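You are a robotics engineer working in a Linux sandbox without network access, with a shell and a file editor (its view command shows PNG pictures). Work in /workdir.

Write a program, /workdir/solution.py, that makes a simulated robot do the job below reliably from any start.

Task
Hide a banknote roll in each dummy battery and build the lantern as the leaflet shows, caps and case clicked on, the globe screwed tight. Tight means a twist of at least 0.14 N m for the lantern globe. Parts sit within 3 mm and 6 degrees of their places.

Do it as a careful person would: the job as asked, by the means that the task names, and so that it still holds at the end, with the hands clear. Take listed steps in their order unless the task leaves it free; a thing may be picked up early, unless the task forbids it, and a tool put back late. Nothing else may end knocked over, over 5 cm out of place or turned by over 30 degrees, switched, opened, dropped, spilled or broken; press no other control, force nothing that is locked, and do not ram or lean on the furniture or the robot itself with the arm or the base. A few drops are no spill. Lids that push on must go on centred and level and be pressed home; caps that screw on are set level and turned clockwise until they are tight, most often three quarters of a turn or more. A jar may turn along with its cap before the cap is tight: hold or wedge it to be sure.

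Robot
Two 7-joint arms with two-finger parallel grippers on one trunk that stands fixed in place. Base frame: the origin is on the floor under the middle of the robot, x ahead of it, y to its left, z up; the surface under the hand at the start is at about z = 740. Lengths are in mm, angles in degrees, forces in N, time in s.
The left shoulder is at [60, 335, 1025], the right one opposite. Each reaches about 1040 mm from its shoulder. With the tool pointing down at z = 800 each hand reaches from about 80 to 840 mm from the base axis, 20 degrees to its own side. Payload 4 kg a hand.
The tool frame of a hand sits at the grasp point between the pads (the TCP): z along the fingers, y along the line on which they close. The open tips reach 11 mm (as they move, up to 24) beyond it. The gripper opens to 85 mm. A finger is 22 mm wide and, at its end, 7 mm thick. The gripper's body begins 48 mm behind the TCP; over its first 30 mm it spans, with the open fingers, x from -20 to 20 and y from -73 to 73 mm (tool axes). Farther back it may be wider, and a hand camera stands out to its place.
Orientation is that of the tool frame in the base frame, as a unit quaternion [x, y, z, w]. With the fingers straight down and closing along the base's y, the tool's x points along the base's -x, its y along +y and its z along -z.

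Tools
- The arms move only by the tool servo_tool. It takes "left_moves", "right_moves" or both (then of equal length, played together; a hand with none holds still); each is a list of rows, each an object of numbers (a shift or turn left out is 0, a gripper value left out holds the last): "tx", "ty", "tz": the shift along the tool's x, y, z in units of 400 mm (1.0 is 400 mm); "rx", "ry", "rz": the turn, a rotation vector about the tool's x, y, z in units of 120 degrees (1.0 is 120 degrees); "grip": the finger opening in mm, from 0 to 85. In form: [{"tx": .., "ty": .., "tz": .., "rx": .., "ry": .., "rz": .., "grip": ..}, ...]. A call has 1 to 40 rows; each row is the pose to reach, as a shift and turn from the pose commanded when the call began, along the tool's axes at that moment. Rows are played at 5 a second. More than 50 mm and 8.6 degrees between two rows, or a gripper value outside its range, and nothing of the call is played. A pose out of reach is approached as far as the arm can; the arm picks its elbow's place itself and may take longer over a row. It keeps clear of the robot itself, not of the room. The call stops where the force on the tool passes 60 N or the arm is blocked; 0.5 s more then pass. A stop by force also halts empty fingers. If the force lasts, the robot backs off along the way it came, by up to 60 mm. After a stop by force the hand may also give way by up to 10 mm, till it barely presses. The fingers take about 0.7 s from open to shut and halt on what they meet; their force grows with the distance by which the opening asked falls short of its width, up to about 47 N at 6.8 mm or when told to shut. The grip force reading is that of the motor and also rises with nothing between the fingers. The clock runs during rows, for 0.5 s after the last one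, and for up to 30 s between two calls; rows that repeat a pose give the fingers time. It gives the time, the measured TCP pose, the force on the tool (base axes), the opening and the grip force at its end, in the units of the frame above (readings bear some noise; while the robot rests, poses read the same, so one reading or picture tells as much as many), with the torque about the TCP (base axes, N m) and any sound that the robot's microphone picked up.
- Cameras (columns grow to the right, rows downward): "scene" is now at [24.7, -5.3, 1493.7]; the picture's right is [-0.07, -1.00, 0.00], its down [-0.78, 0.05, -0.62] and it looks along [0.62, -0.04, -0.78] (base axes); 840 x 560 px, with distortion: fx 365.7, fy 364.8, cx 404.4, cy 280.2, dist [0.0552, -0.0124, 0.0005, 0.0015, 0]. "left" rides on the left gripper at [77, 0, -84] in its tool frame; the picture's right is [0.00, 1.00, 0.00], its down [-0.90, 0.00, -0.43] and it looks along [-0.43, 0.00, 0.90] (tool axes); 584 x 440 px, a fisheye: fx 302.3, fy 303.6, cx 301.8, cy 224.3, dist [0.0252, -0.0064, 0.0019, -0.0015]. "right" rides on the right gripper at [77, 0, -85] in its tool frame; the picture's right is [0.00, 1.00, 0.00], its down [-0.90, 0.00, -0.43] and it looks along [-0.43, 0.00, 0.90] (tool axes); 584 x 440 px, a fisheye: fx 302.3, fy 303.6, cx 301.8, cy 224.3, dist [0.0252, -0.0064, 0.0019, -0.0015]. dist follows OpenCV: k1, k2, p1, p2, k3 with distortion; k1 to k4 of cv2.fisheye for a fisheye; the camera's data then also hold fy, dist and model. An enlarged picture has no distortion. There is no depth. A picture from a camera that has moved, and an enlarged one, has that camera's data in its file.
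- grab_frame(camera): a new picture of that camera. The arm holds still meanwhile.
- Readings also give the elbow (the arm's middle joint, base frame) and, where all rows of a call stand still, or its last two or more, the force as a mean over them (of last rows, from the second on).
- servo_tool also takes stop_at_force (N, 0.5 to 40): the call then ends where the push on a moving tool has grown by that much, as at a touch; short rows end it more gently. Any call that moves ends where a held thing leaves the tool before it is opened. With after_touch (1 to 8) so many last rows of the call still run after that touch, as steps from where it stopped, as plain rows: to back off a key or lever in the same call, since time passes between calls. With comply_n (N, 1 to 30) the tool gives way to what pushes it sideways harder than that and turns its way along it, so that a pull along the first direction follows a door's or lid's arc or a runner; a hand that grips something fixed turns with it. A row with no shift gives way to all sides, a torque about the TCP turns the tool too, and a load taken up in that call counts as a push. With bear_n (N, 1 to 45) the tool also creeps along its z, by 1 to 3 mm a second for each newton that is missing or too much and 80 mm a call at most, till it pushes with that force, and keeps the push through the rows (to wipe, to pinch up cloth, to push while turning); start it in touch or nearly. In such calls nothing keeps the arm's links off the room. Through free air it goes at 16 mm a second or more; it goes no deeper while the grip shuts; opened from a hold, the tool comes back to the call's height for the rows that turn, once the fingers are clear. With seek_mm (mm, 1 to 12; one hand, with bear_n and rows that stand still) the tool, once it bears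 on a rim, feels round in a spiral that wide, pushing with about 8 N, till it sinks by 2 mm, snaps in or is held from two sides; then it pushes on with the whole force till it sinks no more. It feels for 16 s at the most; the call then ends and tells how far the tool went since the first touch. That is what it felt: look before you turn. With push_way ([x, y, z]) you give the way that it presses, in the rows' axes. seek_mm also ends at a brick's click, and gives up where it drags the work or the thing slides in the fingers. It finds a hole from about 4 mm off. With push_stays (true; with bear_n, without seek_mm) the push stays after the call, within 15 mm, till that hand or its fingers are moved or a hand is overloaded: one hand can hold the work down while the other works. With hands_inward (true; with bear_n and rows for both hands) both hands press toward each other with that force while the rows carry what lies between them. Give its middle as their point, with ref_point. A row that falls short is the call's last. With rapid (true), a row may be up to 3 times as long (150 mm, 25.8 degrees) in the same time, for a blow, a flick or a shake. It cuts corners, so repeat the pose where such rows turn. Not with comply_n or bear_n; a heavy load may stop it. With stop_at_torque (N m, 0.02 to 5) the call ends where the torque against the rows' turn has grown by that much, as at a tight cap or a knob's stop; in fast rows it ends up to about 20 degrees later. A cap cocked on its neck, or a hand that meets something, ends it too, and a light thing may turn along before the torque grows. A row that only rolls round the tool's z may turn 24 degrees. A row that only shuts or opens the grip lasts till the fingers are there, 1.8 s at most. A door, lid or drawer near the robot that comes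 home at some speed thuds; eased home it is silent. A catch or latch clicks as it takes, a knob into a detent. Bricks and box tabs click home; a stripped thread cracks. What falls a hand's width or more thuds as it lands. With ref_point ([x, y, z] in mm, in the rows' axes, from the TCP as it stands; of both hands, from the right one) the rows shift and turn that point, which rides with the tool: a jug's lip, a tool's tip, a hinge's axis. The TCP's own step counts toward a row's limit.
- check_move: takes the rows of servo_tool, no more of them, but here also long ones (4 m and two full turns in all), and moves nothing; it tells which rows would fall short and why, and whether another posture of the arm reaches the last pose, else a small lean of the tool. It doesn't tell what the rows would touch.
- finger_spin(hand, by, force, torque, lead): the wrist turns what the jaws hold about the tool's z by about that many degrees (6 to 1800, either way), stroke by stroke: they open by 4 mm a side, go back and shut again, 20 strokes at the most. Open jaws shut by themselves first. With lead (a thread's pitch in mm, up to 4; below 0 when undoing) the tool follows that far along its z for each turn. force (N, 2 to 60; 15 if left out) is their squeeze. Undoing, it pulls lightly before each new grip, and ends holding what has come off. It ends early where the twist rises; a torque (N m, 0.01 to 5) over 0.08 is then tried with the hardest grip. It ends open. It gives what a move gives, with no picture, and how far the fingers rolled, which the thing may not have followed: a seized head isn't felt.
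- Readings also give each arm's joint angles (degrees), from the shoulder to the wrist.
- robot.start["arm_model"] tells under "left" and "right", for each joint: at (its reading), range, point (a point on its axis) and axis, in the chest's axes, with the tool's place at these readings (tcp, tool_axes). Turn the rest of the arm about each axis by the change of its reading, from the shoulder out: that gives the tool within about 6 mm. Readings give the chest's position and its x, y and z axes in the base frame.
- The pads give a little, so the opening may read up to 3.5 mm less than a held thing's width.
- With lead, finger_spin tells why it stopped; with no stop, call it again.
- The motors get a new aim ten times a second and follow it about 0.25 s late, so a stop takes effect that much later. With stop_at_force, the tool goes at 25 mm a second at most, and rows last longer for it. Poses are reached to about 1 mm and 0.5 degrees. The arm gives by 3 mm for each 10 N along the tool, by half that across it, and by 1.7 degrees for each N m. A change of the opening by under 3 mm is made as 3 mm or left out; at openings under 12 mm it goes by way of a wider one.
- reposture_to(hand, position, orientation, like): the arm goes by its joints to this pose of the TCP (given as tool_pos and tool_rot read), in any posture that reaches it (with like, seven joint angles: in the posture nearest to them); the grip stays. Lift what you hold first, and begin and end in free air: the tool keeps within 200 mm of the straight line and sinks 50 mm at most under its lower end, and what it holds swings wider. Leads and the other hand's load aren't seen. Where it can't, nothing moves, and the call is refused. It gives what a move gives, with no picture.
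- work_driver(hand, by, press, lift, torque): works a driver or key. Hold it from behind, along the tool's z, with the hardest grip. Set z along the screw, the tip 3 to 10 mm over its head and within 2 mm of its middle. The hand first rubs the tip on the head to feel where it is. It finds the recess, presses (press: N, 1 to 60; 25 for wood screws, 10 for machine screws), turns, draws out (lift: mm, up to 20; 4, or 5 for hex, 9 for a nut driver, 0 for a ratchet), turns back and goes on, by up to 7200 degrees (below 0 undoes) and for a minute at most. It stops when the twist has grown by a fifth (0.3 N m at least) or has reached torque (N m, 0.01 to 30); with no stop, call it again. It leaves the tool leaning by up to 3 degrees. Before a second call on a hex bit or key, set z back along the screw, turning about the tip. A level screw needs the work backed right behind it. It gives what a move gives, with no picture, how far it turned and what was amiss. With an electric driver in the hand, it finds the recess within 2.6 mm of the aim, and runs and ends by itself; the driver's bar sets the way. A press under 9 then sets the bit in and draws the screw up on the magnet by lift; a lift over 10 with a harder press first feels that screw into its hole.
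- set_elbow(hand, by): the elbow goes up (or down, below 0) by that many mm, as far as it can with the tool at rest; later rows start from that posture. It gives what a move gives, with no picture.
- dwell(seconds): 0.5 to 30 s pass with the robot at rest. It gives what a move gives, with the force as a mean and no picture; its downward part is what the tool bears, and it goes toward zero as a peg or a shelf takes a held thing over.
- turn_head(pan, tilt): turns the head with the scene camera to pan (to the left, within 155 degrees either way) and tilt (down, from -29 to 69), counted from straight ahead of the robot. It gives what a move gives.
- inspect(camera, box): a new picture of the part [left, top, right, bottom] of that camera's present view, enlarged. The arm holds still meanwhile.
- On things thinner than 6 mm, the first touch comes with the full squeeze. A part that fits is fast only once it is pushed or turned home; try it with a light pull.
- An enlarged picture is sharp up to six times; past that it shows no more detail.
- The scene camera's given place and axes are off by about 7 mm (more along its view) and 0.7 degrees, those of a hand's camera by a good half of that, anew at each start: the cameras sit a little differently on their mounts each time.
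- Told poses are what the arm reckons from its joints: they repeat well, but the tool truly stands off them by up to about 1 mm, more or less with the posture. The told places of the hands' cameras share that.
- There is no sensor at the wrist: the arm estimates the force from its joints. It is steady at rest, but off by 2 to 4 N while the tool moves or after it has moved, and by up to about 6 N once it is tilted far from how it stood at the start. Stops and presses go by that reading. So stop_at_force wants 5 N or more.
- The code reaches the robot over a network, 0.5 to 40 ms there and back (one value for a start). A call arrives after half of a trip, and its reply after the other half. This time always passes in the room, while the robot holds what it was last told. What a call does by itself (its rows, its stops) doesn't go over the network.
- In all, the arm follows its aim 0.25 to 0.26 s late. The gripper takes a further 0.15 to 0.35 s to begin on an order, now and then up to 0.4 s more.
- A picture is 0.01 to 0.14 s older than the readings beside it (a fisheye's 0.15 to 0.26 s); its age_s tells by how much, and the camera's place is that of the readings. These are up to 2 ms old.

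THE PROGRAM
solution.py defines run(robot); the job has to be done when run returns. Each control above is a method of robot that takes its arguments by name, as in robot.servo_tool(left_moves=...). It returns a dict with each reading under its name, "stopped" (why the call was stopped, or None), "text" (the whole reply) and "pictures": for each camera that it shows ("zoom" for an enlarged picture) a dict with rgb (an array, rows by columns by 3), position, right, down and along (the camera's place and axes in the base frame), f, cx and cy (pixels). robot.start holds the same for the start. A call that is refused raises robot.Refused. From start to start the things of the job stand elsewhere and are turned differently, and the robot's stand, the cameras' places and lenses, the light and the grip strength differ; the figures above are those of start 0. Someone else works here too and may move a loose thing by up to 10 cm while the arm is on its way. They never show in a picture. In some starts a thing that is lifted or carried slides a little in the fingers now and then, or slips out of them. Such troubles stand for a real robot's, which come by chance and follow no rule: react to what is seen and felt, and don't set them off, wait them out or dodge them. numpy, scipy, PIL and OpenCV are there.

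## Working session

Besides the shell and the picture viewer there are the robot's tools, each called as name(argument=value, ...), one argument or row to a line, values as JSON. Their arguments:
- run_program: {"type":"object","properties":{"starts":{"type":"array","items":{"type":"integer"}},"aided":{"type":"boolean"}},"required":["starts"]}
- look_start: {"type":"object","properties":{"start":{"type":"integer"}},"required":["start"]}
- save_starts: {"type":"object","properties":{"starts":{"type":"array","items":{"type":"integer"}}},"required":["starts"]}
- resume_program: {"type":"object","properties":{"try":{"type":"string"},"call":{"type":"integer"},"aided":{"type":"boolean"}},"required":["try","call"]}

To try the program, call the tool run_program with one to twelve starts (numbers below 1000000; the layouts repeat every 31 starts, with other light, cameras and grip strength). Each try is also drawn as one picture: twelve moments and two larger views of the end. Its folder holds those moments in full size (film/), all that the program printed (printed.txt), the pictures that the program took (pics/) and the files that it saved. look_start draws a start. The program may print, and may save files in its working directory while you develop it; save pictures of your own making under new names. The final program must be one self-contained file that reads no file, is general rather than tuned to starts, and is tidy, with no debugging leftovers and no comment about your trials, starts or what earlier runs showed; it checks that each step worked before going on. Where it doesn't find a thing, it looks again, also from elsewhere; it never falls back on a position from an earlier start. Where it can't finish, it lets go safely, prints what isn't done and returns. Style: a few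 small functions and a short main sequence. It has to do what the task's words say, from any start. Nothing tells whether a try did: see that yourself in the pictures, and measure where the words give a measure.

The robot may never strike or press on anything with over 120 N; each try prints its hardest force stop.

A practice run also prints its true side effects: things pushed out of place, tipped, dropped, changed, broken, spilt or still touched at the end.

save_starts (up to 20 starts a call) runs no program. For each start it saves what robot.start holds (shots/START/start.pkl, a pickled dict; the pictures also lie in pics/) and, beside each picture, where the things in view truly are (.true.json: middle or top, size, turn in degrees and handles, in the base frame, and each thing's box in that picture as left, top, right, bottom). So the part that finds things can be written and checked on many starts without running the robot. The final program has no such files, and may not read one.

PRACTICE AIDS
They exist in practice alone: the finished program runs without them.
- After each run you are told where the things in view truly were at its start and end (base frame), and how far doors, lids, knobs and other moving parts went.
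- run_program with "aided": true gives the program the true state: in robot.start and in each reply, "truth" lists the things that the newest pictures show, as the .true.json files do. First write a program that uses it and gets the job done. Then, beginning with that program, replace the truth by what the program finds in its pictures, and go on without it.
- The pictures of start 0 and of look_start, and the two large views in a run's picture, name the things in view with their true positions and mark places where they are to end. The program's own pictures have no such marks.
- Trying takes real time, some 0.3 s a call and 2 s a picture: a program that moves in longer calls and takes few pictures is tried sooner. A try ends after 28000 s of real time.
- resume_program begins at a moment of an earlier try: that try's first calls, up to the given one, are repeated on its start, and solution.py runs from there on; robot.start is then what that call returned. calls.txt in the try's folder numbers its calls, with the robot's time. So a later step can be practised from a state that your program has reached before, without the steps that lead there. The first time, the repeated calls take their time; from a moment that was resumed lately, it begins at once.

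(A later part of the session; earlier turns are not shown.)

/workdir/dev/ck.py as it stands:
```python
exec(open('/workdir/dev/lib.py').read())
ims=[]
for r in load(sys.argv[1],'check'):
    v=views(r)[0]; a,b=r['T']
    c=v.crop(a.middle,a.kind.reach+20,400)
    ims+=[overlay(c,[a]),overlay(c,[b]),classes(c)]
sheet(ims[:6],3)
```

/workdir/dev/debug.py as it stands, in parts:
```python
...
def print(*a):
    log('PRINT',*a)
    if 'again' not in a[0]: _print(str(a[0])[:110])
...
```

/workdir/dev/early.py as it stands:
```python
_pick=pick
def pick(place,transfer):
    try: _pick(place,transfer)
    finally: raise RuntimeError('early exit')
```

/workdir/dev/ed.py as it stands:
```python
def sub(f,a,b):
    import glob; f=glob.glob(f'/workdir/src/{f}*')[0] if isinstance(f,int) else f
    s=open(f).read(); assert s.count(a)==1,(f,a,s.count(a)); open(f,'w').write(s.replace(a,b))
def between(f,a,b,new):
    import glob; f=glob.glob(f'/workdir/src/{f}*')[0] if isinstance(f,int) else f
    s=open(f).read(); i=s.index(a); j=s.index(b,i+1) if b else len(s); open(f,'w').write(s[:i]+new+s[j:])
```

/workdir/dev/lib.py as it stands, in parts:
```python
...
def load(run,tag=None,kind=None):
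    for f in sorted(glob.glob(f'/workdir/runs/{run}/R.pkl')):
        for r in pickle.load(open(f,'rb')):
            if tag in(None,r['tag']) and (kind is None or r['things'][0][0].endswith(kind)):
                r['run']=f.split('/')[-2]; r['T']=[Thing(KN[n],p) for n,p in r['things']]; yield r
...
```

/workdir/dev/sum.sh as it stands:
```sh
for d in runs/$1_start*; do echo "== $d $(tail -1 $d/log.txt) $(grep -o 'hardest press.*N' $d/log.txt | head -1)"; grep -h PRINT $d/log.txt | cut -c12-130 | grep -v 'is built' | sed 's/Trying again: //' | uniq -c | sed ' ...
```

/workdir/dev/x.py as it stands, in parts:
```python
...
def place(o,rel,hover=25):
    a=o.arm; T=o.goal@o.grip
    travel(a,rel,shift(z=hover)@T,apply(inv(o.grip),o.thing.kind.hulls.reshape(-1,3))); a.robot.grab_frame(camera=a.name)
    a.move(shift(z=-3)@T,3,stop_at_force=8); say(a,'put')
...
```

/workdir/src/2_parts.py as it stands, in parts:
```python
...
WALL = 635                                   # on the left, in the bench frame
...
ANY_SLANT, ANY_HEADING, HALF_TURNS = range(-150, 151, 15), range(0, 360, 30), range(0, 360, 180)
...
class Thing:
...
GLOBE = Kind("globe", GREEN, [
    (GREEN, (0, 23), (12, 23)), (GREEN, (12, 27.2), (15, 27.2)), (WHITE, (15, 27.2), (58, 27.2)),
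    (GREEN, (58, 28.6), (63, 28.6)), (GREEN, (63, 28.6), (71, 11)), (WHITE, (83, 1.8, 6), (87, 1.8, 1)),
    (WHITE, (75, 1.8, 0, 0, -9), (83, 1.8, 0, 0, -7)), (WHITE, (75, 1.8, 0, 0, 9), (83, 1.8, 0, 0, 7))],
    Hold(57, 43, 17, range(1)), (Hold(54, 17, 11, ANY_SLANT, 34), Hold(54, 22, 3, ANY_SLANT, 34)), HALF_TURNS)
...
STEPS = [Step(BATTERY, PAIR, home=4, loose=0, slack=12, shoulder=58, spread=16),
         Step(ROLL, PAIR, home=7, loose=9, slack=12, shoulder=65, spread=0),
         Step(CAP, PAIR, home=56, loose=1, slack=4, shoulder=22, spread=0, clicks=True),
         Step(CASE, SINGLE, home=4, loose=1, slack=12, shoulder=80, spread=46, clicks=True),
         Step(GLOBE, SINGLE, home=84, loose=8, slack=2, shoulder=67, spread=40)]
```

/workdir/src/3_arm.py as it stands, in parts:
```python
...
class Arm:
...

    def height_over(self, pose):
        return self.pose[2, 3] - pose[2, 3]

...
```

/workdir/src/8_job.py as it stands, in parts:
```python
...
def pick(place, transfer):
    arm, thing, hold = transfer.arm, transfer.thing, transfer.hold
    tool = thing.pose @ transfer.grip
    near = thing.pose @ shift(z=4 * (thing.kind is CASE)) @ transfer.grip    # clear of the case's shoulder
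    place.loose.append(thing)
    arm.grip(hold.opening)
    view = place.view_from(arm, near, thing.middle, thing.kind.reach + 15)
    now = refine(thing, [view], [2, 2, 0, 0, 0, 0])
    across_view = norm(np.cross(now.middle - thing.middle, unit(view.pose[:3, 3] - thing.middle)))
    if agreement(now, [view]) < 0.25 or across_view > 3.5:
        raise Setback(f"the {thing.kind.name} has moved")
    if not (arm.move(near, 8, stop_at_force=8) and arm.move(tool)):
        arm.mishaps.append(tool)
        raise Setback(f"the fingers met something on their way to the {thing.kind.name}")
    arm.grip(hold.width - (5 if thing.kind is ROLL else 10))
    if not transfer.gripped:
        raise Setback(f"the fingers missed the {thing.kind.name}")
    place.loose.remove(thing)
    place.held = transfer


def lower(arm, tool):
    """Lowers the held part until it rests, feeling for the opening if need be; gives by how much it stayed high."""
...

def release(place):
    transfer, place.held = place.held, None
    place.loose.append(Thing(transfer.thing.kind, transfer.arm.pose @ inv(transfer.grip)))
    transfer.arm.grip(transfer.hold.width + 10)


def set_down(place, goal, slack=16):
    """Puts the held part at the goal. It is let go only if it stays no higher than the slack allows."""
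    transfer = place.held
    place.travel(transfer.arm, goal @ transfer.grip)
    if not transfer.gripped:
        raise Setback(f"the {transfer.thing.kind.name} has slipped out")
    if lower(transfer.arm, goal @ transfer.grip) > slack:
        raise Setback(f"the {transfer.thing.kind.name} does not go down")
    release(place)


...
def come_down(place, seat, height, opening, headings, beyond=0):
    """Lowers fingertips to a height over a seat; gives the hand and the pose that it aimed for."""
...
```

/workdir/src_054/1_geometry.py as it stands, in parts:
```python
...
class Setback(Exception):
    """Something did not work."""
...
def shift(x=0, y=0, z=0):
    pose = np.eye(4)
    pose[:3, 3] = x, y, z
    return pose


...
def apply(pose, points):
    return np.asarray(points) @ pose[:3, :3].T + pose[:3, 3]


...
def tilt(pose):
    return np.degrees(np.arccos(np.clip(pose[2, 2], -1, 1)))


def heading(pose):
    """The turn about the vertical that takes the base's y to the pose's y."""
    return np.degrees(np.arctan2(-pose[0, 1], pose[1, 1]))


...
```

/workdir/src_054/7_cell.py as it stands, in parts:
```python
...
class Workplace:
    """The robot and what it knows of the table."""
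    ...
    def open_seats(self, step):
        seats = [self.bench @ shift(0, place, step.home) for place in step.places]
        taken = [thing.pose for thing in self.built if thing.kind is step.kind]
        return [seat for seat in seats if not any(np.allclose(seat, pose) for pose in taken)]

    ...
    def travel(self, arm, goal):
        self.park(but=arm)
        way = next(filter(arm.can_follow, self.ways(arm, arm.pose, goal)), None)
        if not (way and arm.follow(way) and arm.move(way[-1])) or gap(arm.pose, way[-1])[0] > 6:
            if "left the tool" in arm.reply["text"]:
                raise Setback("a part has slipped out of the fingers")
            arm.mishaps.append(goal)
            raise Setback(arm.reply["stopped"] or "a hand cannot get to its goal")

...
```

View /workdir/pics/m.png

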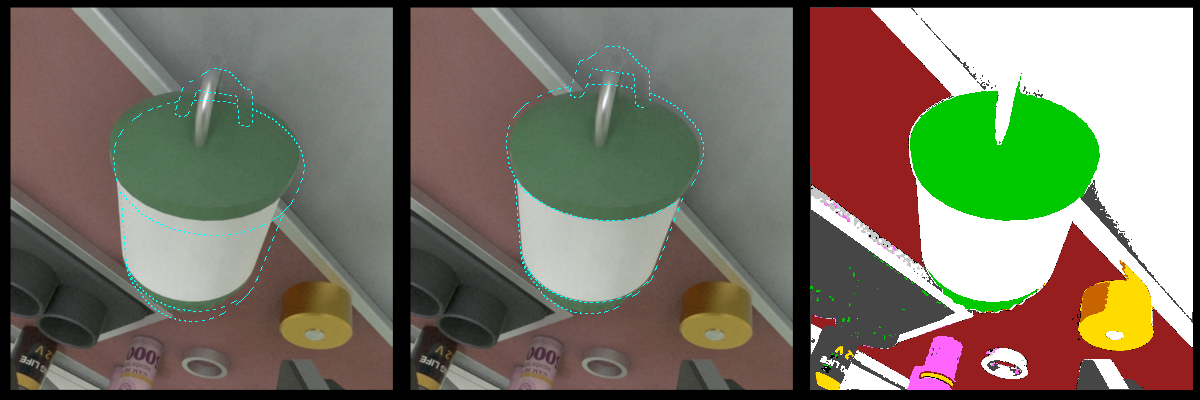

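```bash
cd /workdir && cat dev/ed.py && python3 - <<'E'
exec(open('dev/ed.py').read())
sub(8,'''or across_view > 3.5:
''','''or across_view > 6:
        arm.mishaps.append(tool)
''')
E
sed -n '105,122p' runs/060_start635842/calls.txt | cut -c1-150
cat > solution.py <<'E'
import numpy as np
def run(robot):
    s=robot.start
    print(s['time'],s['right_tool_pos'],s['right_tool_rot'],s['right_grip_width'],s['text'][-200:] if 0 else '')
    for i in range(9):
        r=robot.grab_frame(camera='scene')
        print([(np.round(q['centre']).tolist(),round(q['tilt']),round(q['yaw'])) for q in r.get('truth',[]) if 'globe' in q['name']],end=' ')
        print(robot.dwell(seconds=0.5)['time'])
E
```

```text
def sub(f,a,b):
    import glob; f=glob.glob(f'/workdir/src/{f}*')[0] if isinstance(f,int) else f
    s=open(f).read(); assert s.count(a)==1,(f,a,s.count(a)); open(f,'w').write(s.replace(a,b))
def between(f,a,b,new):
    import glob; f=glob.glob(f'/workdir/src/{f}*')[0] if isinstance(f,int) else f
    s=open(f).read(); i=s.index(a); j=s.index(b,i+1) if b else len(s); open(f,'w').write(s[:i]+new+s[j:])
105 138.3 s servo_tool
106 139.0 s servo_tool
107 139.0 s inspect
108 142.4 s servo_tool
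109 143.1 s servo_tool
110 145.0 s servo_tool
111 145.1 s check_move
112 147.4 s servo_tool
113 148.3 s servo_tool
114 149.4 s servo_tool
115 150.6 s servo_tool
116 150.6 s check_move
117 156.1 s servo_tool
118 156.8 s servo_tool
119 156.8 s inspect
120 163.0 s inspect
121 164.4 s servo_tool
122 164.5 s check_move
```

resume_program(
  try="060_start635842",
  call=112,
  aided=true,
)

```text
start 635842: the program ran to its end; ended at 157 s after 18 calls; force stops 0; side effects: lantern globe on the floor; picture: runs/062_start635842/film.png
truly, at the start (base frame, mm): dummy battery middle [732.0, 126.0, 777.0], turned -143.0 degrees; pink banknote roll middle [631.0, -174.0, 780.0], turned 41.0 degrees; dummy battery middle [624.0, 44.0, 777.0], turned -106.0 degrees; pink banknote roll middle [753.0, -83.0, 780.0], turned -134.0 degrees; battery cap middle [546.0, 215.0, 759.0], turned -29.0 degrees; battery cap middle [718.0, 241.0, 756.0], turned -87.0 degrees; lantern case middle [717.0, -174.0, 771.0], turned 73.0 degrees; lantern globe middle [523.0, -33.0, 775.0], turned 145.0 degrees; lantern foot middle [658.0, -50.0, 765.0], turned -90.0 degrees; red parts board middle [648.0, -50.0, 748.0], turned -90.0 degrees
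truly, at the end (base frame, mm): dummy battery middle [732.0, 126.0, 777.0], turned -143.0 degrees; pink banknote roll middle [631.0, -174.0, 780.0], turned 41.0 degrees; dummy battery middle [574.0, 49.0, 777.0], turned -108.0 degrees; pink banknote roll middle [753.0, -83.0, 780.0], turned -134.0 degrees; battery cap middle [546.0, 215.0, 759.0], turned -29.0 degrees; battery cap middle [718.0, 241.0, 756.0], turned -87.0 degrees; lantern case middle [717.0, -174.0, 771.0], turned 73.0 degrees; lantern globe middle [-1156.0, -977.0, 28.0], turned 21.0 degrees; red parts board middle [648.0, -50.0, 748.0], turned -90.0 degrees; lantern foot middle [658.0, -50.0, 765.0], turned -90.0 degrees; lantern leaflet middle [920.0, -64.0, 873.0], turned -91.0 degrees
147.4 [510.3, -29.2, 827.3] [0.366, 0.926, 0.093, -0.009] 44.1 
[([442.0, -134.0, 768.0], 88, 66)] 148.5
[([378.0, -336.0, 768.0], 88, 76)] 149.5
[([364.0, -501.0, 768.0], 88, 89)] 150.5
[([373.0, -618.0, 768.0], 88, 107)] 151.6
[([-296.0, -875.0, 100.0], 48, -8)] 152.6
[([-634.0, -941.0, 28.0], 88, -14)] 153.6
[([-821.0, -916.0, 28.0], 88, -2)] 154.6
[([-972.0, -926.0, 28.0], 88, 10)] 155.7
[([-1083.0, -951.0, 28.0], 88, -164)] 156.7
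```

```bash
cd /workdir && python3 - <<'E'
exec(open('dev/ed.py').read())
sub(3,'''    def height_over(self, pose):''','''    def trouble(self, pose, what):
        """A setback to raise; other poses are preferred from now on."""
        self.mishaps.append(pose)
        return Setback(what)

    def height_over(self, pose):''')
sub(8,'''        arm.mishaps.append(tool)
        raise Setback(f"the {thing.kind.name} has moved")''','''        raise arm.trouble(tool, f"the {thing.kind.name} has moved")''')
sub(8,'''        arm.mishaps.append(tool)
        raise Setback(f"the fingers met''','''        raise arm.trouble(tool, f"the fingers met''')
sub(8,'''raise Setback(f"the fingers missed''','''raise arm.trouble(tool, f"the fingers missed''')
between(8,'''    transfer = place.held
    place.travel(transfer.arm, goal @ transfer.grip)''','''    release(place)''','''    transfer = place.held
    arm, tool = transfer.arm, goal @ transfer.grip
    place.travel(arm, tool)
    if not transfer.gripped:
        raise Setback(f"the {transfer.thing.kind.name} has slipped out")
    if lower(arm, tool) > slack:
        raise arm.trouble(tool, f"the {transfer.thing.kind.name} does not go down")
''')
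sub(7,'''            arm.mishaps.append(goal)
            raise Setback(arm.reply''','''            raise arm.trouble(goal, arm.reply''')
E
grep -n "class Setback\|class Impasse\|class Misfit" -A2 src/*.py | head -12; awk 'length>120' src/*.py
cat src/*.py dev/debug.py > solution.py; python3 -c "import ast;ast.parse(open('solution.py').read())"
python3 -c "
import random
random.seed(63)
print([704465]+[31*random.randrange(1000,32000)+l for l in (3,5,8,16,20,22,25,27,28,29,0)])"
```

```text
src/1_geometry.py:19:class Setback(Exception):
src/1_geometry.py-20-    """Something did not work."""
src/1_geometry.py-21-
--
src/1_geometry.py:23:class Impasse(Setback):
src/1_geometry.py-24-    """A part cannot be found or reached."""
src/1_geometry.py-25-
--
src/1_geometry.py:27:class Misfit(Setback):
src/1_geometry.py-28-    """A part sits badly in its seat."""
src/1_geometry.py-29-
[704465, 483169, 482241, 329724, 976206, 954820, 287950, 522964, 701247, 119440, 423830, 792794]
```

run_program(
  starts=[704465,483169,482241,329724,976206,954820,287950,522964,701247,119440,423830,792794],
  aided=true,
)

```text
start 704465: the program ran to its end; ended at 913 s after 565 calls; force stops 0; side effects: none; picture: runs/063_start704465/film.png
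truly, at the start (base frame, mm): dummy battery middle [650.0, 209.0, 777.0], turned 137.0 degrees; pink banknote roll middle [621.0, 89.0, 780.0], turned -32.0 degrees; dummy battery middle [706.0, 39.0, 777.0], turned -21.0 degrees; pink banknote roll middle [684.0, 119.0, 780.0], turned -176.0 degrees; battery cap middle [488.0, 94.0, 759.0], turned -68.0 degrees; battery cap middle [719.0, 254.0, 759.0], turned 159.0 degrees; lantern case middle [670.0, -219.0, 771.0], turned -4.0 degrees; lantern globe middle [471.0, -12.0, 775.0], turned -140.0 degrees; lantern foot middle [608.0, 0.0, 765.0], turned -90.0 degrees; red parts board middle [598.0, 0.0, 748.0], turned -90.0 degrees
truly, at the end (base frame, mm): dummy battery middle [608.0, -20.0, 789.0], turned 135.0 degrees; pink banknote roll middle [607.0, 18.0, 795.0], turned -12.0 degrees; pink banknote roll middle [608.0, -21.0, 795.0], turned -175.0 degrees; battery cap middle [608.0, 19.0, 823.0], turned -55.0 degrees; battery cap middle [608.0, -20.0, 823.0], turned 121.0 degrees; lantern case middle [608.0, 0.0, 818.0], turned 90.0 degrees; lantern globe middle [608.0, 0.0, 884.0], turned -89.0 degrees
The lantern is built.

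start 483169: the program ran to its end; ended at 865 s after 567 calls; force stops 0; side effects: none; picture: runs/063_start483169/film.png
truly, at the start (base frame, mm): dummy battery middle [695.0, -13.0, 777.0], turned -54.0 degrees; pink banknote roll middle [689.0, -109.0, 780.0], turned -79.0 degrees; dummy battery middle [711.0, 80.0, 777.0], turned 80.0 degrees; pink banknote roll middle [558.0, 101.0, 780.0], turned -55.0 degrees; battery cap middle [672.0, 134.0, 759.0], turned 14.0 degrees; battery cap middle [702.0, 194.0, 755.0], turned -109.0 degrees; lantern case middle [625.0, -231.0, 771.0], turned -18.0 degrees; lantern globe middle [543.0, -348.0, 776.0], turned -58.0 degrees; lantern foot middle [608.0, -100.0, 765.0], turned -90.0 degrees; red parts board middle [598.0, -100.0, 748.0], turned -90.0 degrees; lantern leaflet middle [867.0, -87.0, 873.0], turned -86.0 degrees
truly, at the end (base frame, mm): pink banknote roll middle [609.0, -120.0, 795.0], turned -79.0 degrees; dummy battery middle [609.0, -120.0, 789.0], turned 15.0 degrees; pink banknote roll middle [608.0, -81.0, 795.0], turned -66.0 degrees; battery cap middle [608.0, -81.0, 823.0], turned 24.0 degrees; battery cap middle [609.0, -120.0, 823.0], turned 108.0 degrees; lantern case middle [608.0, -100.0, 818.0], turned -89.0 degrees; lantern globe middle [608.0, -100.0, 884.0], turned 91.0 degrees
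The lantern is built.

start 482241: the program ran to its end; ended at 840 s after 517 calls; force stops 0; side effects: none; picture: runs/063_start482241/film.png
truly, at the start (base frame, mm): dummy battery middle [696.0, -28.0, 777.0], turned -116.0 degrees; pink banknote roll middle [690.0, -151.0, 780.0], turned 133.0 degrees; dummy battery middle [685.0, 107.0, 777.0], turned -58.0 degrees; pink banknote roll middle [592.0, -195.0, 780.0], turned -126.0 degrees; battery cap middle [505.0, -197.0, 759.0], turned -180.0 degrees; battery cap middle [460.0, 56.0, 756.0], turned 104.0 degrees; lantern case middle [646.0, -292.0, 771.0], turned 6.0 degrees; lantern globe middle [455.0, -82.0, 772.0], turned 139.0 degrees; lantern foot middle [608.0, -100.0, 765.0], turned -90.0 degrees; red parts board middle [598.0, -100.0, 748.0], turned -90.0 degrees; lantern leaflet middle [875.0, -42.0, 873.0], turned -87.0 degrees
truly, at the end (base frame, mm): dummy battery middle [607.0, -81.0, 789.0], turned -122.0 degrees; pink banknote roll middle [608.0, -119.0, 795.0], turned 130.0 degrees; dummy battery middle [608.0, -119.0, 789.0], turned -72.0 degrees; pink banknote roll middle [607.0, -80.0, 795.0], turned -129.0 degrees; battery cap middle [608.0, -119.0, 823.0], turned 170.0 degrees; battery cap middle [607.0, -81.0, 823.0], turned 47.0 degrees; lantern case middle [608.0, -100.0, 818.0], turned 90.0 degrees; lantern globe middle [608.0, -100.0, 884.0], turned -88.0 degrees
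The lantern is built.

start 329724: the program ran to its end; ended at 926 s after 587 calls; force stops 0; side effects: none; picture: runs/063_start329724/film.png
truly, at the start (base frame, mm): dummy battery middle [667.0, -122.0, 777.0], turned 88.0 degrees; pink banknote roll middle [587.0, -87.0, 780.0], turned 43.0 degrees; dummy battery middle [578.0, 89.0, 777.0], turned -84.0 degrees; pink banknote roll middle [704.0, 14.0, 780.0], turned 160.0 degrees; battery cap middle [487.0, 240.0, 759.0], turned -128.0 degrees; battery cap middle [603.0, 258.0, 759.0], turned -76.0 degrees; lantern case middle [655.0, -195.0, 771.0], turned -170.0 degrees; lantern globe middle [496.0, -224.0, 776.0], turned 43.0 degrees; lantern foot middle [608.0, 0.0, 765.0], turned -90.0 degrees; red parts board middle [598.0, 0.0, 748.0], turned -90.0 degrees
truly, at the end (base frame, mm): dummy battery middle [608.0, -19.0, 789.0], turned 114.0 degrees; pink banknote roll middle [608.0, -18.0, 795.0], turned 48.0 degrees; dummy battery middle [608.0, 19.0, 789.0], turned -93.0 degrees; pink banknote roll middle [609.0, 19.0, 795.0], turned 160.0 degrees; battery cap middle [608.0, -19.0, 823.0], turned -132.0 degrees; battery cap middle [608.0, 19.0, 823.0], turned -82.0 degrees; lantern case middle [608.0, 0.0, 818.0], turned -91.0 degrees; lantern globe middle [608.0, 0.0, 884.0], turned 89.0 degrees
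The lantern is built.

start 976206: the program ran to its end; ended at 887 s after 557 calls; force stops 0; side effects: none; picture: runs/063_start976206/film.png
truly, at the start (base frame, mm): dummy battery middle [668.0, 125.0, 777.0], turned -90.0 degrees; pink banknote roll middle [681.0, 66.0, 780.0], turned 91.0 degrees; dummy battery middle [692.0, -25.0, 777.0], turned 49.0 degrees; pink banknote roll middle [622.0, 187.0, 780.0], turned 28.0 degrees; battery cap middle [480.0, 106.0, 759.0], turned -57.0 degrees; battery cap middle [486.0, -12.0, 759.0], turned 50.0 degrees; lantern case middle [631.0, -147.0, 771.0], turned -34.0 degrees; lantern globe middle [455.0, -163.0, 772.0], turned -130.0 degrees; lantern foot middle [608.0, 0.0, 765.0], turned -90.0 degrees; red parts board middle [598.0, 0.0, 748.0], turned -90.0 degrees; lantern leaflet middle [863.0, -8.0, 873.0], turned -94.0 degrees
truly, at the end (base frame, mm): dummy battery middle [607.0, 20.0, 789.0], turned -103.0 degrees; dummy battery middle [608.0, -19.0, 789.0], turned 38.0 degrees; pink banknote roll middle [607.0, -19.0, 795.0], turned 25.0 degrees; battery cap middle [607.0, 20.0, 823.0], turned -62.0 degrees; battery cap middle [608.0, -19.0, 823.0], turned 38.0 degrees; lantern case middle [608.0, 0.0, 818.0], turned -89.0 degrees; lantern globe middle [608.0, 0.0, 884.0], turned 91.0 degrees
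The lantern is built.

start 954820: the program ran to its end; ended at 878 s after 555 calls; force stops 0; side effects: none; picture: runs/063_start954820/film.png
truly, at the start (base frame, mm): dummy battery middle [656.0, 213.0, 777.0], turned 83.0 degrees; pink banknote roll middle [569.0, 141.0, 780.0], turned 87.0 degrees; dummy battery middle [709.0, 114.0, 777.0], turned -89.0 degrees; pink banknote roll middle [686.0, 60.0, 780.0], turned 174.0 degrees; battery cap middle [492.0, 200.0, 759.0], turned -172.0 degrees; battery cap middle [485.0, 314.0, 759.0], turned 20.0 degrees; lantern case middle [563.0, -165.0, 771.0], turned -156.0 degrees; lantern globe middle [478.0, 20.0, 776.0], turned -176.0 degrees; lantern foot middle [608.0, 50.0, 765.0], turned -90.0 degrees; red parts board middle [598.0, 50.0, 748.0], turned -90.0 degrees; lantern leaflet middle [847.0, 97.0, 873.0], turned -90.0 degrees
truly, at the end (base frame, mm): dummy battery middle [608.0, 31.0, 789.0], turned 70.0 degrees; pink banknote roll middle [608.0, 31.0, 795.0], turned 87.0 degrees; pink banknote roll middle [608.0, 69.0, 795.0], turned 175.0 degrees; battery cap middle [608.0, 69.0, 823.0], turned 179.0 degrees; battery cap middle [608.0, 31.0, 823.0], turned 8.0 degrees; lantern case middle [608.0, 50.0, 818.0], turned -89.0 degrees; lantern globe middle [608.0, 50.0, 884.0], turned -89.0 degrees
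The lantern is built.

start 287950: the program ran to its end; ended at 913 s after 609 calls; force stops 0; side effects: none; picture: runs/063_start287950/film.png
truly, at the start (base frame, mm): dummy battery middle [744.0, 179.0, 777.0], turned 93.0 degrees; pink banknote roll middle [643.0, -191.0, 780.0], turned -13.0 degrees; dummy battery middle [739.0, 62.0, 777.0], turned 76.0 degrees; pink banknote roll middle [691.0, 191.0, 780.0], turned -43.0 degrees; battery cap middle [510.0, 277.0, 755.0], turned 69.0 degrees; battery cap middle [526.0, 203.0, 759.0], turned -169.0 degrees; lantern case middle [632.0, -113.0, 771.0], turned 166.0 degrees; lantern globe middle [552.0, -241.0, 776.0], turned 69.0 degrees; lantern foot middle [658.0, 0.0, 765.0], turned -90.0 degrees; red parts board middle [648.0, 0.0, 748.0], turned -90.0 degrees
truly, at the end (base frame, mm): dummy battery middle [658.0, -20.0, 789.0], turned 93.0 degrees; pink banknote roll middle [658.0, -20.0, 795.0], turned -19.0 degrees; pink banknote roll middle [658.0, 21.0, 795.0], turned -47.0 degrees; battery cap middle [658.0, -20.0, 823.0], turned 176.0 degrees; battery cap middle [658.0, 20.0, 823.0], turned 179.0 degrees; lantern case middle [658.0, 0.0, 818.0], turned -91.0 degrees; lantern globe middle [658.0, 0.0, 884.0], turned -90.0 degrees
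The lantern is built.

start 522964: the program ran to its end; ended at 1119 s after 765 calls; force stops 0; side effects: none; picture: runs/063_start522964/film.png
truly, at the start (base frame, mm): dummy battery middle [696.0, 16.0, 777.0], turned 147.0 degrees; pink banknote roll middle [618.0, 12.0, 780.0], turned 134.0 degrees; dummy battery middle [707.0, 107.0, 777.0], turned -42.0 degrees; pink banknote roll middle [609.0, 67.0, 780.0], turned -137.0 degrees; battery cap middle [486.0, -113.0, 759.0], turned 66.0 degrees; battery cap middle [489.0, -185.0, 759.0], turned -151.0 degrees; lantern case middle [615.0, -226.0, 771.0], turned -58.0 degrees; lantern globe middle [483.0, 26.0, 776.0], turned -99.0 degrees; lantern foot middle [608.0, -100.0, 765.0], turned -90.0 degrees; red parts board middle [598.0, -100.0, 748.0], turned -90.0 degrees; lantern leaflet middle [850.0, -127.0, 873.0], turned -88.0 degrees
truly, at the end (base frame, mm): pink banknote roll middle [607.0, -81.0, 795.0], turned 130.0 degrees; dummy battery middle [608.0, -120.0, 789.0], turned 40.0 degrees; pink banknote roll middle [608.0, -119.0, 795.0], turned -139.0 degrees; battery cap middle [608.0, -120.0, 823.0], turned 53.0 degrees; battery cap middle [608.0, -81.0, 823.0], turned -163.0 degrees; lantern case middle [608.0, -100.0, 818.0], turned -89.0 degrees; lantern globe middle [608.0, -100.0, 884.0], turned -89.0 degrees
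The lantern is built.

start 701247: the program ran to its end; ended at 963 s after 576 calls; force stops 0; side effects: none; picture: runs/063_start701247/film.png
truly, at the start (base frame, mm): dummy battery middle [617.0, -152.0, 777.0], turned -31.0 degrees; pink banknote roll middle [765.0, 107.0, 780.0], turned -157.0 degrees; dummy battery middle [717.0, 165.0, 777.0], turned 31.0 degrees; pink banknote roll middle [666.0, 167.0, 780.0], turned -6.0 degrees; battery cap middle [530.0, -65.0, 759.0], turned -114.0 degrees; battery cap middle [527.0, 200.0, 759.0], turned 136.0 degrees; lantern case middle [722.0, -205.0, 771.0], turned -40.0 degrees; lantern globe middle [532.0, -168.0, 776.0], turned 104.0 degrees; lantern foot middle [658.0, -50.0, 765.0], turned -90.0 degrees; red parts board middle [648.0, -50.0, 748.0], turned -90.0 degrees
truly, at the end (base frame, mm): dummy battery middle [657.0, -69.0, 789.0], turned -21.0 degrees; pink banknote roll middle [657.0, -30.0, 795.0], turned -168.0 degrees; dummy battery middle [658.0, -30.0, 789.0], turned -34.0 degrees; pink banknote roll middle [657.0, -68.0, 795.0], turned -11.0 degrees; battery cap middle [657.0, -69.0, 823.0], turned -125.0 degrees; battery cap middle [658.0, -30.0, 823.0], turned 159.0 degrees; lantern case middle [658.0, -49.0, 818.0], turned -91.0 degrees; lantern globe middle [658.0, -49.0, 884.0], turned -90.0 degrees
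The lantern is built.

start 119440: the program ran to its end; ended at 959 s after 602 calls; force stops 0; side effects: none; picture: runs/063_start119440/film.png
truly, at the start (base frame, mm): dummy battery middle [609.0, 159.0, 777.0], turned 65.0 degrees; pink banknote roll middle [723.0, -60.0, 780.0], turned -105.0 degrees; dummy battery middle [723.0, 112.0, 777.0], turned 104.0 degrees; pink banknote roll middle [665.0, 96.0, 780.0], turned -144.0 degrees; battery cap middle [526.0, 228.0, 756.0], turned -14.0 degrees; battery cap middle [528.0, 159.0, 759.0], turned -29.0 degrees; lantern case middle [683.0, -190.0, 771.0], turned -95.0 degrees; lantern globe middle [714.0, -286.0, 776.0], turned -176.0 degrees; lantern foot middle [658.0, -50.0, 765.0], turned -90.0 degrees; red parts board middle [648.0, -50.0, 748.0], turned -90.0 degrees
truly, at the end (base frame, mm): dummy battery middle [657.0, -69.0, 789.0], turned 55.0 degrees; pink banknote roll middle [658.0, -70.0, 795.0], turned -107.0 degrees; dummy battery middle [658.0, -30.0, 789.0], turned 95.0 degrees; pink banknote roll middle [658.0, -31.0, 795.0], turned -153.0 degrees; battery cap middle [657.0, -69.0, 823.0], turned 112.0 degrees; battery cap middle [658.0, -30.0, 823.0], turned -9.0 degrees; lantern case middle [658.0, -50.0, 818.0], turned -89.0 degrees; lantern globe middle [658.0, -50.0, 884.0], turned 89.0 degrees
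The lantern is built.

start 423830: the program ran to its end; ended at 937 s after 625 calls; force stops 0; side effects: none; picture: runs/063_start423830/film.png
truly, at the start (base frame, mm): dummy battery middle [678.0, 39.0, 777.0], turned -37.0 degrees; pink banknote roll middle [636.0, -198.0, 780.0], turned 127.0 degrees; dummy battery middle [632.0, 123.0, 777.0], turned -127.0 degrees; pink banknote roll middle [572.0, 75.0, 780.0], turned -90.0 degrees; battery cap middle [456.0, -74.0, 755.0], turned 154.0 degrees; battery cap middle [485.0, 73.0, 759.0], turned -62.0 degrees; lantern case middle [624.0, -256.0, 771.0], turned -112.0 degrees; lantern globe middle [494.0, -318.0, 776.0], turned 141.0 degrees; lantern foot middle [608.0, -100.0, 765.0], turned -90.0 degrees; red parts board middle [598.0, -100.0, 748.0], turned -90.0 degrees; lantern leaflet middle [864.0, -187.0, 873.0], turned -89.0 degrees
truly, at the end (base frame, mm): dummy battery middle [607.0, -81.0, 789.0], turned -48.0 degrees; pink banknote roll middle [608.0, -120.0, 795.0], turned 122.0 degrees; dummy battery middle [608.0, -120.0, 789.0], turned -129.0 degrees; pink banknote roll middle [607.0, -81.0, 795.0], turned -93.0 degrees; battery cap middle [607.0, -81.0, 823.0], turned 178.0 degrees; battery cap middle [608.0, -120.0, 823.0], turned -75.0 degrees; lantern case middle [608.0, -100.0, 818.0], turned -90.0 degrees; lantern globe middle [608.0, -100.0, 884.0], turned -89.0 degrees
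The lantern is built.

start 792794: the program ran to its end; ended at 1936 s after 1366 calls; force stops 0; side effects: lantern foot tipped; picture: runs/063_start792794/film.png
truly, at the start (base frame, mm): dummy battery middle [608.0, -81.0, 777.0], turned 168.0 degrees; pink banknote roll middle [727.0, 34.0, 780.0], turned -28.0 degrees; dummy battery middle [730.0, 96.0, 777.0], turned -22.0 degrees; pink banknote roll middle [723.0, 194.0, 780.0], turned 87.0 degrees; battery cap middle [503.0, 94.0, 755.0], turned 64.0 degrees; battery cap middle [721.0, 299.0, 759.0], turned 12.0 degrees; lantern case middle [743.0, -64.0, 771.0], turned 143.0 degrees; lantern globe middle [629.0, -200.0, 776.0], turned -76.0 degrees; lantern foot middle [658.0, 50.0, 765.0], turned -90.0 degrees; red parts board middle [648.0, 50.0, 748.0], turned -90.0 degrees
truly, at the end (base frame, mm): dummy battery middle [627.0, 11.0, 785.0], turned -94.0 degrees; dummy battery middle [653.0, 37.0, 781.0], turned 166.0 degrees; pink banknote roll middle [647.0, 43.0, 779.0], turned 48.0 degrees; battery cap middle [627.0, 61.0, 777.0], turned 45.0 degrees; battery cap middle [603.0, 36.0, 777.0], turned 80.0 degrees; lantern case middle [605.0, 73.0, 779.0], turned -148.0 degrees; lantern globe middle [570.0, 130.0, 777.0], turned 30.0 degrees
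Stopped: too many attempts failed. Not fitted: globe.
```

```bash
cd /workdir; sh dev/sum.sh 063 | paste - - | cut -c9-500; grep -h "check" runs/063*/log.txt | grep across | awk '{for(i=1;i<=NF;i++) if($i=="across") print $(i+1)}' | sort -n | tail -8 | tr '\n' ' '; echo; n=$(grep -n "measure globe" runs/063_start792794/log.txt | sed -n 2p | cut -d: -f1); sed -n "$n,$((n+45))p" runs/063_start792794/log.txt | cut -c1-230
```

```text
063_start119440  959 cpu 72.56 	
063_start287950  912 cpu 69.41 	1 the battery has moved. 
063_start329724  926 cpu 66.95 	1 a part has slipped out of the fingers. 
063_start423830  937 cpu 71.58 	2 a part has slipped out of the fingers. 
063_start482241  840 cpu 66.50 	
063_start483169  864 cpu 61.13 	
063_start522964 1119 cpu 85.43 	1 the battery has moved. 1 a part has slipped out of the fingers. 1 the globe does not go down. 
063_start701247  963 cpu 71.21 	1 the case has moved. 
063_start704465  913 cpu 72.91 	1 a part has slipped out of the fingers. 
063_start792794 1936 cpu 134.90 	2 a part has slipped out of the fingers. 1 the globe is not home. 3 a hand cannot get to its goal. 1 the globe does not go down. 1 the globe has moved. 1 the fingers met something on their way to the globe. 2 the globe has moved. 1 the fingers met something on their way to the globe. 2 the globe has moved. 3 the fingers met something on their way to the globe. 2 the globe has moved. 1 Stopped: too many attempts failed. Not fitted: globe. 
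063_start954820  878 cpu 75.59 	1 the battery has moved. 
063_start976206  887 cpu 68.41 	
21.0 22.3 25.0 25.9 27.3 55.0 79.6 119.9 
 678  measure globe [ 632.9 -198.9  776.6] tilt 90 ERR [-0.1  0.1  0.6]/88 y2 h103 agree 0.85
 678  plan right turn slant 45 yaw 283>270 [637.8 -49.4 748. ] tilt 0
 687   check [-0.1 -0.1  0. ] across 0.1 agree 0.87 0.86
 692    #502 servo_tool  stopped in row 9 (right hand): the held thing left the tool; the commanded pose is now the measured one
 694 PRINT Trying again: a part has slipped out of the fingers.
 704 spot #509 1 of 1 []
 719  measure globe [ 632.7 -154.8  776.6] tilt 90 ERR [-0.3 -0.8  0.6]/88 y-15 h87 agree 0.85
 719  plan left turn slant 45 yaw 87>240 [ 477.8 -109.4  740. ] tilt 0
 739   check [ 0.3 -0.6  0. ] across 0.6 agree 0.85 0.83
 747    #540 servo_tool  stopped in row 6 (left hand): the held thing left the tool; the commanded pose is now the measured one
 748 PRINT Trying again: a part has slipped out of the fingers.
 759 spot #548 1 of 1 []
 774  measure globe [ 552.2 -130.2  776.6] tilt 90 ERR [ 0.2 -0.2  0.6]/88 y49 h151 agree 0.87
 774  plan right turn slant 45 yaw 331>300 [ 557.8 -109.4  748. ] tilt 0
 784   check [-0.2 -0.4  0. ] across 0.5 agree 0.93 0.93
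 797   lower [0.5 0.2 0.3] [1.7, -1.2, 0.2] 53.00
 806 spot #578 1 of 1 []
 821  measure globe [ 556.3 -107.2  791.5] tilt 0 ERR [-0.7  0.8  0.5]/0 y-50 h40 agree 0.95
 821  plan left fit slant 0 yaw 160>120 [657.8  50.6 848. ] tilt 0
 838   check [0.7 0.8 0. ] across 1.0 agree 0.97 0.95
 851   lower [0.4 0.6 0. ] [0.6, -0.8, 0.6] 56.60
 873   came down [-0.1 -0.1  0.2] aim 906.65
 873    #621 finger_spin  heard: pop fingers rolled: 330.0 strokes: 4
 904    #622 finger_spin  fingers rolled: 386.0 strokes: 7
 964    #623 finger_spin  fingers rolled: 228.0 strokes: 6 stopped: the twist at the wrist rose to the torque asked for
1028   came down [ 0.5 -0.1  4.8] aim 929.40
1031 PRINT Trying again: the globe is not home.
1040 spot #634 1 of 1 ['globe[771.2  46.5 791.5] tilt 0 ERR [ 99.2   5.5 -93.5]/0 y88']
1051 TRAVEL left from [ 430.1  300.1 1119.2] [171.5 -53.9   0. ] goal [666.5  15.5 898. ] [170.6 -45.7  23.1] at [669.6  17.3 916.2] [171.  -45.7  24.3] [18.2, 48.5, -22.1, 61.7, 22.9, 57.9, -11.0]
1051 PRINT Trying again: a hand cannot get to its goal.
1056 spot #644 1 of 1 ['globe[771.3  46.5 791.5] tilt 0 ERR [ 99.3   6.5 -93.5]/0 y89']
1067 TRAVEL left from [ 430.   299.5 1120. ] [-171.7   54.2   -0. ] goal [696.8 -16.5 908.7] [173.1  -0.   21.1] at [698.5 -14.  916.7] [173.3   0.3  21.7] [17.7, 57.3, -34.6, 47.0, 34.9, 68.1, -44.3]
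1067 PRINT Trying again: a hand cannot get to its goal.
1077 spot #659 1 of 1 ['globe[769.7  60.1 791.5] tilt 0 ERR [100.7  10.1 -95.5]/5 y90']
1090 TRAVEL left from [654.8  72.1 916.2] [-152.5   88.1  -22.7] goal [753.8  49.4 907.6] [-152.6   88.1  -22.9] at [753.9  47.3 913.3] [-152.3   88.2  -23.1] [10.2, 64.1, -48.3, 37.6, 46.8, 74.4, 22.2]
1090 PRINT Trying again: a hand cannot get to its goal.
1100 spot #679 1 of 1 ['globe[797.9  34.3 791.5] tilt 0 ERR [112.9  -5.7 -96.5]/7 y90']
1117  measure globe [853.1 -17.3 783. ] tilt 96 ERR [ 170.1  -59.3 -105. ]/6 y90 h-71 agree 0.61
1133 spot #702 1 of 1 ['globe[707.2  35.9 791.5] tilt 0 ERR [ 23.2  -5.1 -96.5]/7 y90']
1148  measure globe [649.9   7.  953.5] tilt 5 ERR [ -27.1 -116.    63.5]/35 y89 h8 agree 0.70
1164  measure globe [670.2  40.1 882.5] tilt 3 ERR [-0.8  0.1 -2.5]/0 y89 h-1 agree 0.98
1179  measure globe [671.4  40.1 885. ] tilt 1 ERR [ 0.4  0.1 -0. ]/0 y89 h-2 agree 0.96
1179  plan left fit slant 0 yaw 118>120 [657.8  50.6 848. ] tilt 0
1186   check [0.4 0.5 0. ] across 0.6 agree 0.98 0.97
1200    pushed 10 z 924.50 f 6.00
1200   lower [ 0.6 -0.6 14.1] [4.1, 0.9, 6.0] 56.20
```

```bash
cd /workdir && sed -n '612,628p' runs/063_start792794/calls.txt | tr '\n' ';'; ls runs/063_start792794/film; python3 - <<'E'
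import pickle,numpy as np
exec(open('dev/lib.py').read())
E=pickle.load(open('runs/063_start792794/E.pkl','rb'))
idx=[i for i,e in enumerate(E) if abs(e[1][2,3]-906.8)<.5 and abs(e[1][0,3]-658)<2]
print(idx)
i=idx[0]
for i in idx[:3]:
  print('--')
  for e in E[i-1:i+5]: print(e[0],e[1][:3,3],'tilt %.1f'%tilt(e[1]),'h%.0f'%heading(e[1]),e[2],e[3])
E
grep -h "finger_spin" runs/06[03]*/log.txt | cut -c1-100 | sed 's/.*finger_spin//' | sort | uniq -c | sort -rn | head -30
```

```text
612 855.5 s servo_tool;613 858.0 s servo_tool;614 859.1 s servo_tool;615 859.8 s servo_tool;616 859.9 s check_move;617 866.2 s servo_tool;618 866.9 s servo_tool;619 868.0 s servo_tool;620 873.1 s servo_tool;621 904.0 s finger_spin;622 964.1 s finger_spin;623 1018.6 s finger_spin;624 1018.7 s check_move;625 1022.4 s servo_tool;626 1023.1 s servo_tool;627 1024.4 s servo_tool;628 1028.4 s servo_tool;00_0s.png
01_50s.png
02_107s.png
03_176s.png
04_286s.png
05_444s.png
06_682s.png
07_847s.png
08_1072s.png
09_1325s.png
10_1636s.png
11_1936s.png
[432]
--
-1 [657.8  51.2 973.2] tilt 172.7 h-150 [401.2, -184.1, 1223.1] [24.3, 62.5, -48.2, 25.0, 43.4, 92.4, -12.7]
-1 [657.7  50.5 906.8] tilt 179.8 h-150 [409.2, -127.0, 1143.9] [31.2, 74.2, -44.7, 4.4, 43.7, 102.7, -4.6]
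-1 [664.4  44.8 910.4] tilt 179.4 h-121 [407.9, -121.8, 1139.0] [31.7, 74.6, -24.8, 1.3, 25.0, 103.9, 26.8]
-1 [670.5  46.8 906.9] tilt 178.6 h63 [407.0, -119.9, 1138.0] [32.2, 73.9, 41.2, 1.1, -40.8, 103.9, -148.3]
-1 [670.1  41.7 912.9] tilt 177.8 h144 [385.8, -110.0, 1174.0] [34.9, 68.7, 34.6, 14.3, -32.9, 97.3, -62.7]
-1 [657.5  50.6 973.5] tilt 172.5 h-179 [344.2, -110.2, 1244.0] [38.7, 58.1, 29.8, 27.8, -26.2, 89.6, -25.0]
     10   fingers rolled: 720.0 strokes: 6
      9   fingers rolled: 720.0 strokes: 5
      5   fingers rolled: 183.0 strokes: 4 stopped: the twist at the wrist rose to t
      5   fingers rolled: 181.0 strokes: 4 stopped: the twist at the wrist rose to t
      4   fingers rolled: 152.0 strokes: 3 stopped: the twist at the wrist rose to t
      3   fingers rolled: 173.0 strokes: 4 stopped: the twist at the wrist rose to t
      1   heard: pop fingers rolled: 473.0 strokes: 9
      1   heard: pop fingers rolled: 330.0 strokes: 4
      1   fingers rolled: 464.0 strokes: 5 stopped: the twist at the wrist rose to t
      1   fingers rolled: 454.0 strokes: 7
      1   fingers rolled: 42.0 strokes: 2 stopped: the twist at the wrist rose to th
      1   fingers rolled: 386.0 strokes: 7
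      1   fingers rolled: 378.0 strokes: 6
      1   fingers rolled: 228.0 strokes: 6 stopped: the twist at the wrist rose to t
      1   fingers rolled: 182.0 strokes: 4 stopped: the twist at the wrist rose to t
      1   fingers rolled: 151.0 strokes: 3 stopped: the twist at the wrist rose to t
```

```bash
cd /workdir; grep -l "heard:.*pop" runs/*/log.txt | tr '\n' ' '; grep -h -A3 -B1 "heard: pop" runs/060*/log.txt | cut -c1-150; python3 - <<'E'
import glob,pickle,numpy as np
ch=[]
for f in glob.glob('/workdir/shots/*/start.pkl'):
    s=pickle.load(open(f,'rb')); ch.append(s['chest position'])
ch=np.array(ch); print(len(ch),ch.min(0),ch.max(0))
E
```

```text
runs/030_start19/log.txt runs/042_start96/log.txt runs/060_start262579/log.txt runs/063_start792794/log.txt  763   came down [-0.6 -0.3  0.4] aim 906.65
 763    #534 finger_spin  heard: pop fingers rolled: 473.0 strokes: 9
 838    #535 finger_spin  fingers rolled: 378.0 strokes: 6
 895    #536 finger_spin  fingers rolled: 42.0 strokes: 2 stopped: the twist at the wrist rose to the torque asked for
 930   came down [-0.2 -0.2  0.3] aim 929.40
100 [-2.0000e-01 -3.0000e-01  1.0246e+03] [2.000e-01 2.000e-01 1.025e+03]
```

```bash
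cd /workdir && cat > dev/cd.py <<'E'
exec(open('/workdir/dev/lib.py').read())
class FakeCam:
    def __init__(s,*a): pass
Camera=FakeCam
class R: start={}
for bx,by in product((608,658),(-100,-50,0,50,100)):
    p=Workplace(R()); p.bench=shift(bx,by,756); p.leaflet=p.bench@shift(150,0,-16)
    for a in p.arms: a.wall=by+WALL; a.grip=lambda *x:0; a.move=lambda *x,**k:0
    p.travel=lambda *a:0
    out=[]
    for st in STEPS:
        for seat in p.open_seats(st):
            p.built.append(Thing(st.kind,seat))
            for h,o,hs in ([(53,77,ANY_HEADING)] if st.kind is GLOBE else [])+[(st.shoulder,st.spread,st.kind.headings)]:
                a,t=come_down(p,seat,h,o,hs); out.append('%s%d'%(a.name[0],norm(apply(t,[0,0,-a.HAND])-a.shoulder)))
    print(bx,by,*out)
E
python3 dev/cd.py
```

```text
608 -100 r602 r617 r604 r619 r605 r620 r613 r626 r633
608 -50 r621 r639 r624 r641 r625 r642 r634 r646 r653
608 0 r644 l644 r646 l646 r648 l648 l658 l670 l676
608 50 l639 l621 l641 l624 l642 l625 l634 l646 l653
608 100 l617 l602 l619 l604 l620 l605 l613 l626 l633
658 -100 r648 r662 r650 r664 r651 r665 r658 r670 r677
658 -50 r666 r682 r668 r684 r669 r686 r678 r689 r696
658 0 r687 l687 r689 l689 r690 l690 l700 r711 l718
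658 50 l682 l666 l684 l668 l686 l669 l678 l689 l696
658 100 l662 l648 l664 l650 l665 l651 l658 l670 l677
```

```bash
cd /workdir && sed -i 's/p.built.append(Thing(st.kind,seat))/p.built.append(Thing(st.kind,seat)); p.loose=[Thing(st.kind,shift(z=st.loose+int(sys.argv[1]))@seat)]/' dev/cd.py && python3 dev/cd.py 0; python3 dev/cd.py 5 | grep "7[2-9][0-9]"
```

```text
608 -100 r602 r617 r604 r619 r605 r620 r613 r626 r633
608 -50 r621 r639 r624 r641 r625 r642 r634 r646 r653
608 0 r644 l644 r646 l646 r648 l648 l658 l670 l676
608 50 l639 l621 l641 l624 l642 l625 l634 l646 l653
608 100 l617 l602 l619 l604 l620 l605 l613 l626 l633
658 -100 r648 r662 r650 r664 r651 r665 r658 r670 r677
658 -50 r666 r682 r668 r684 r669 r686 r678 l736 l742
658 0 r687 l687 r689 l689 r690 l690 l700 r711 l718
658 50 l682 l666 l684 l668 l686 l669 l678 r736 r742
658 100 l662 l648 l664 l650 l665 l651 l658 l670 l677
658 -50 r666 r682 r668 r684 r669 r686 r678 l736 l742
658 50 l682 l666 l684 l668 l686 l669 l678 r736 r742
```

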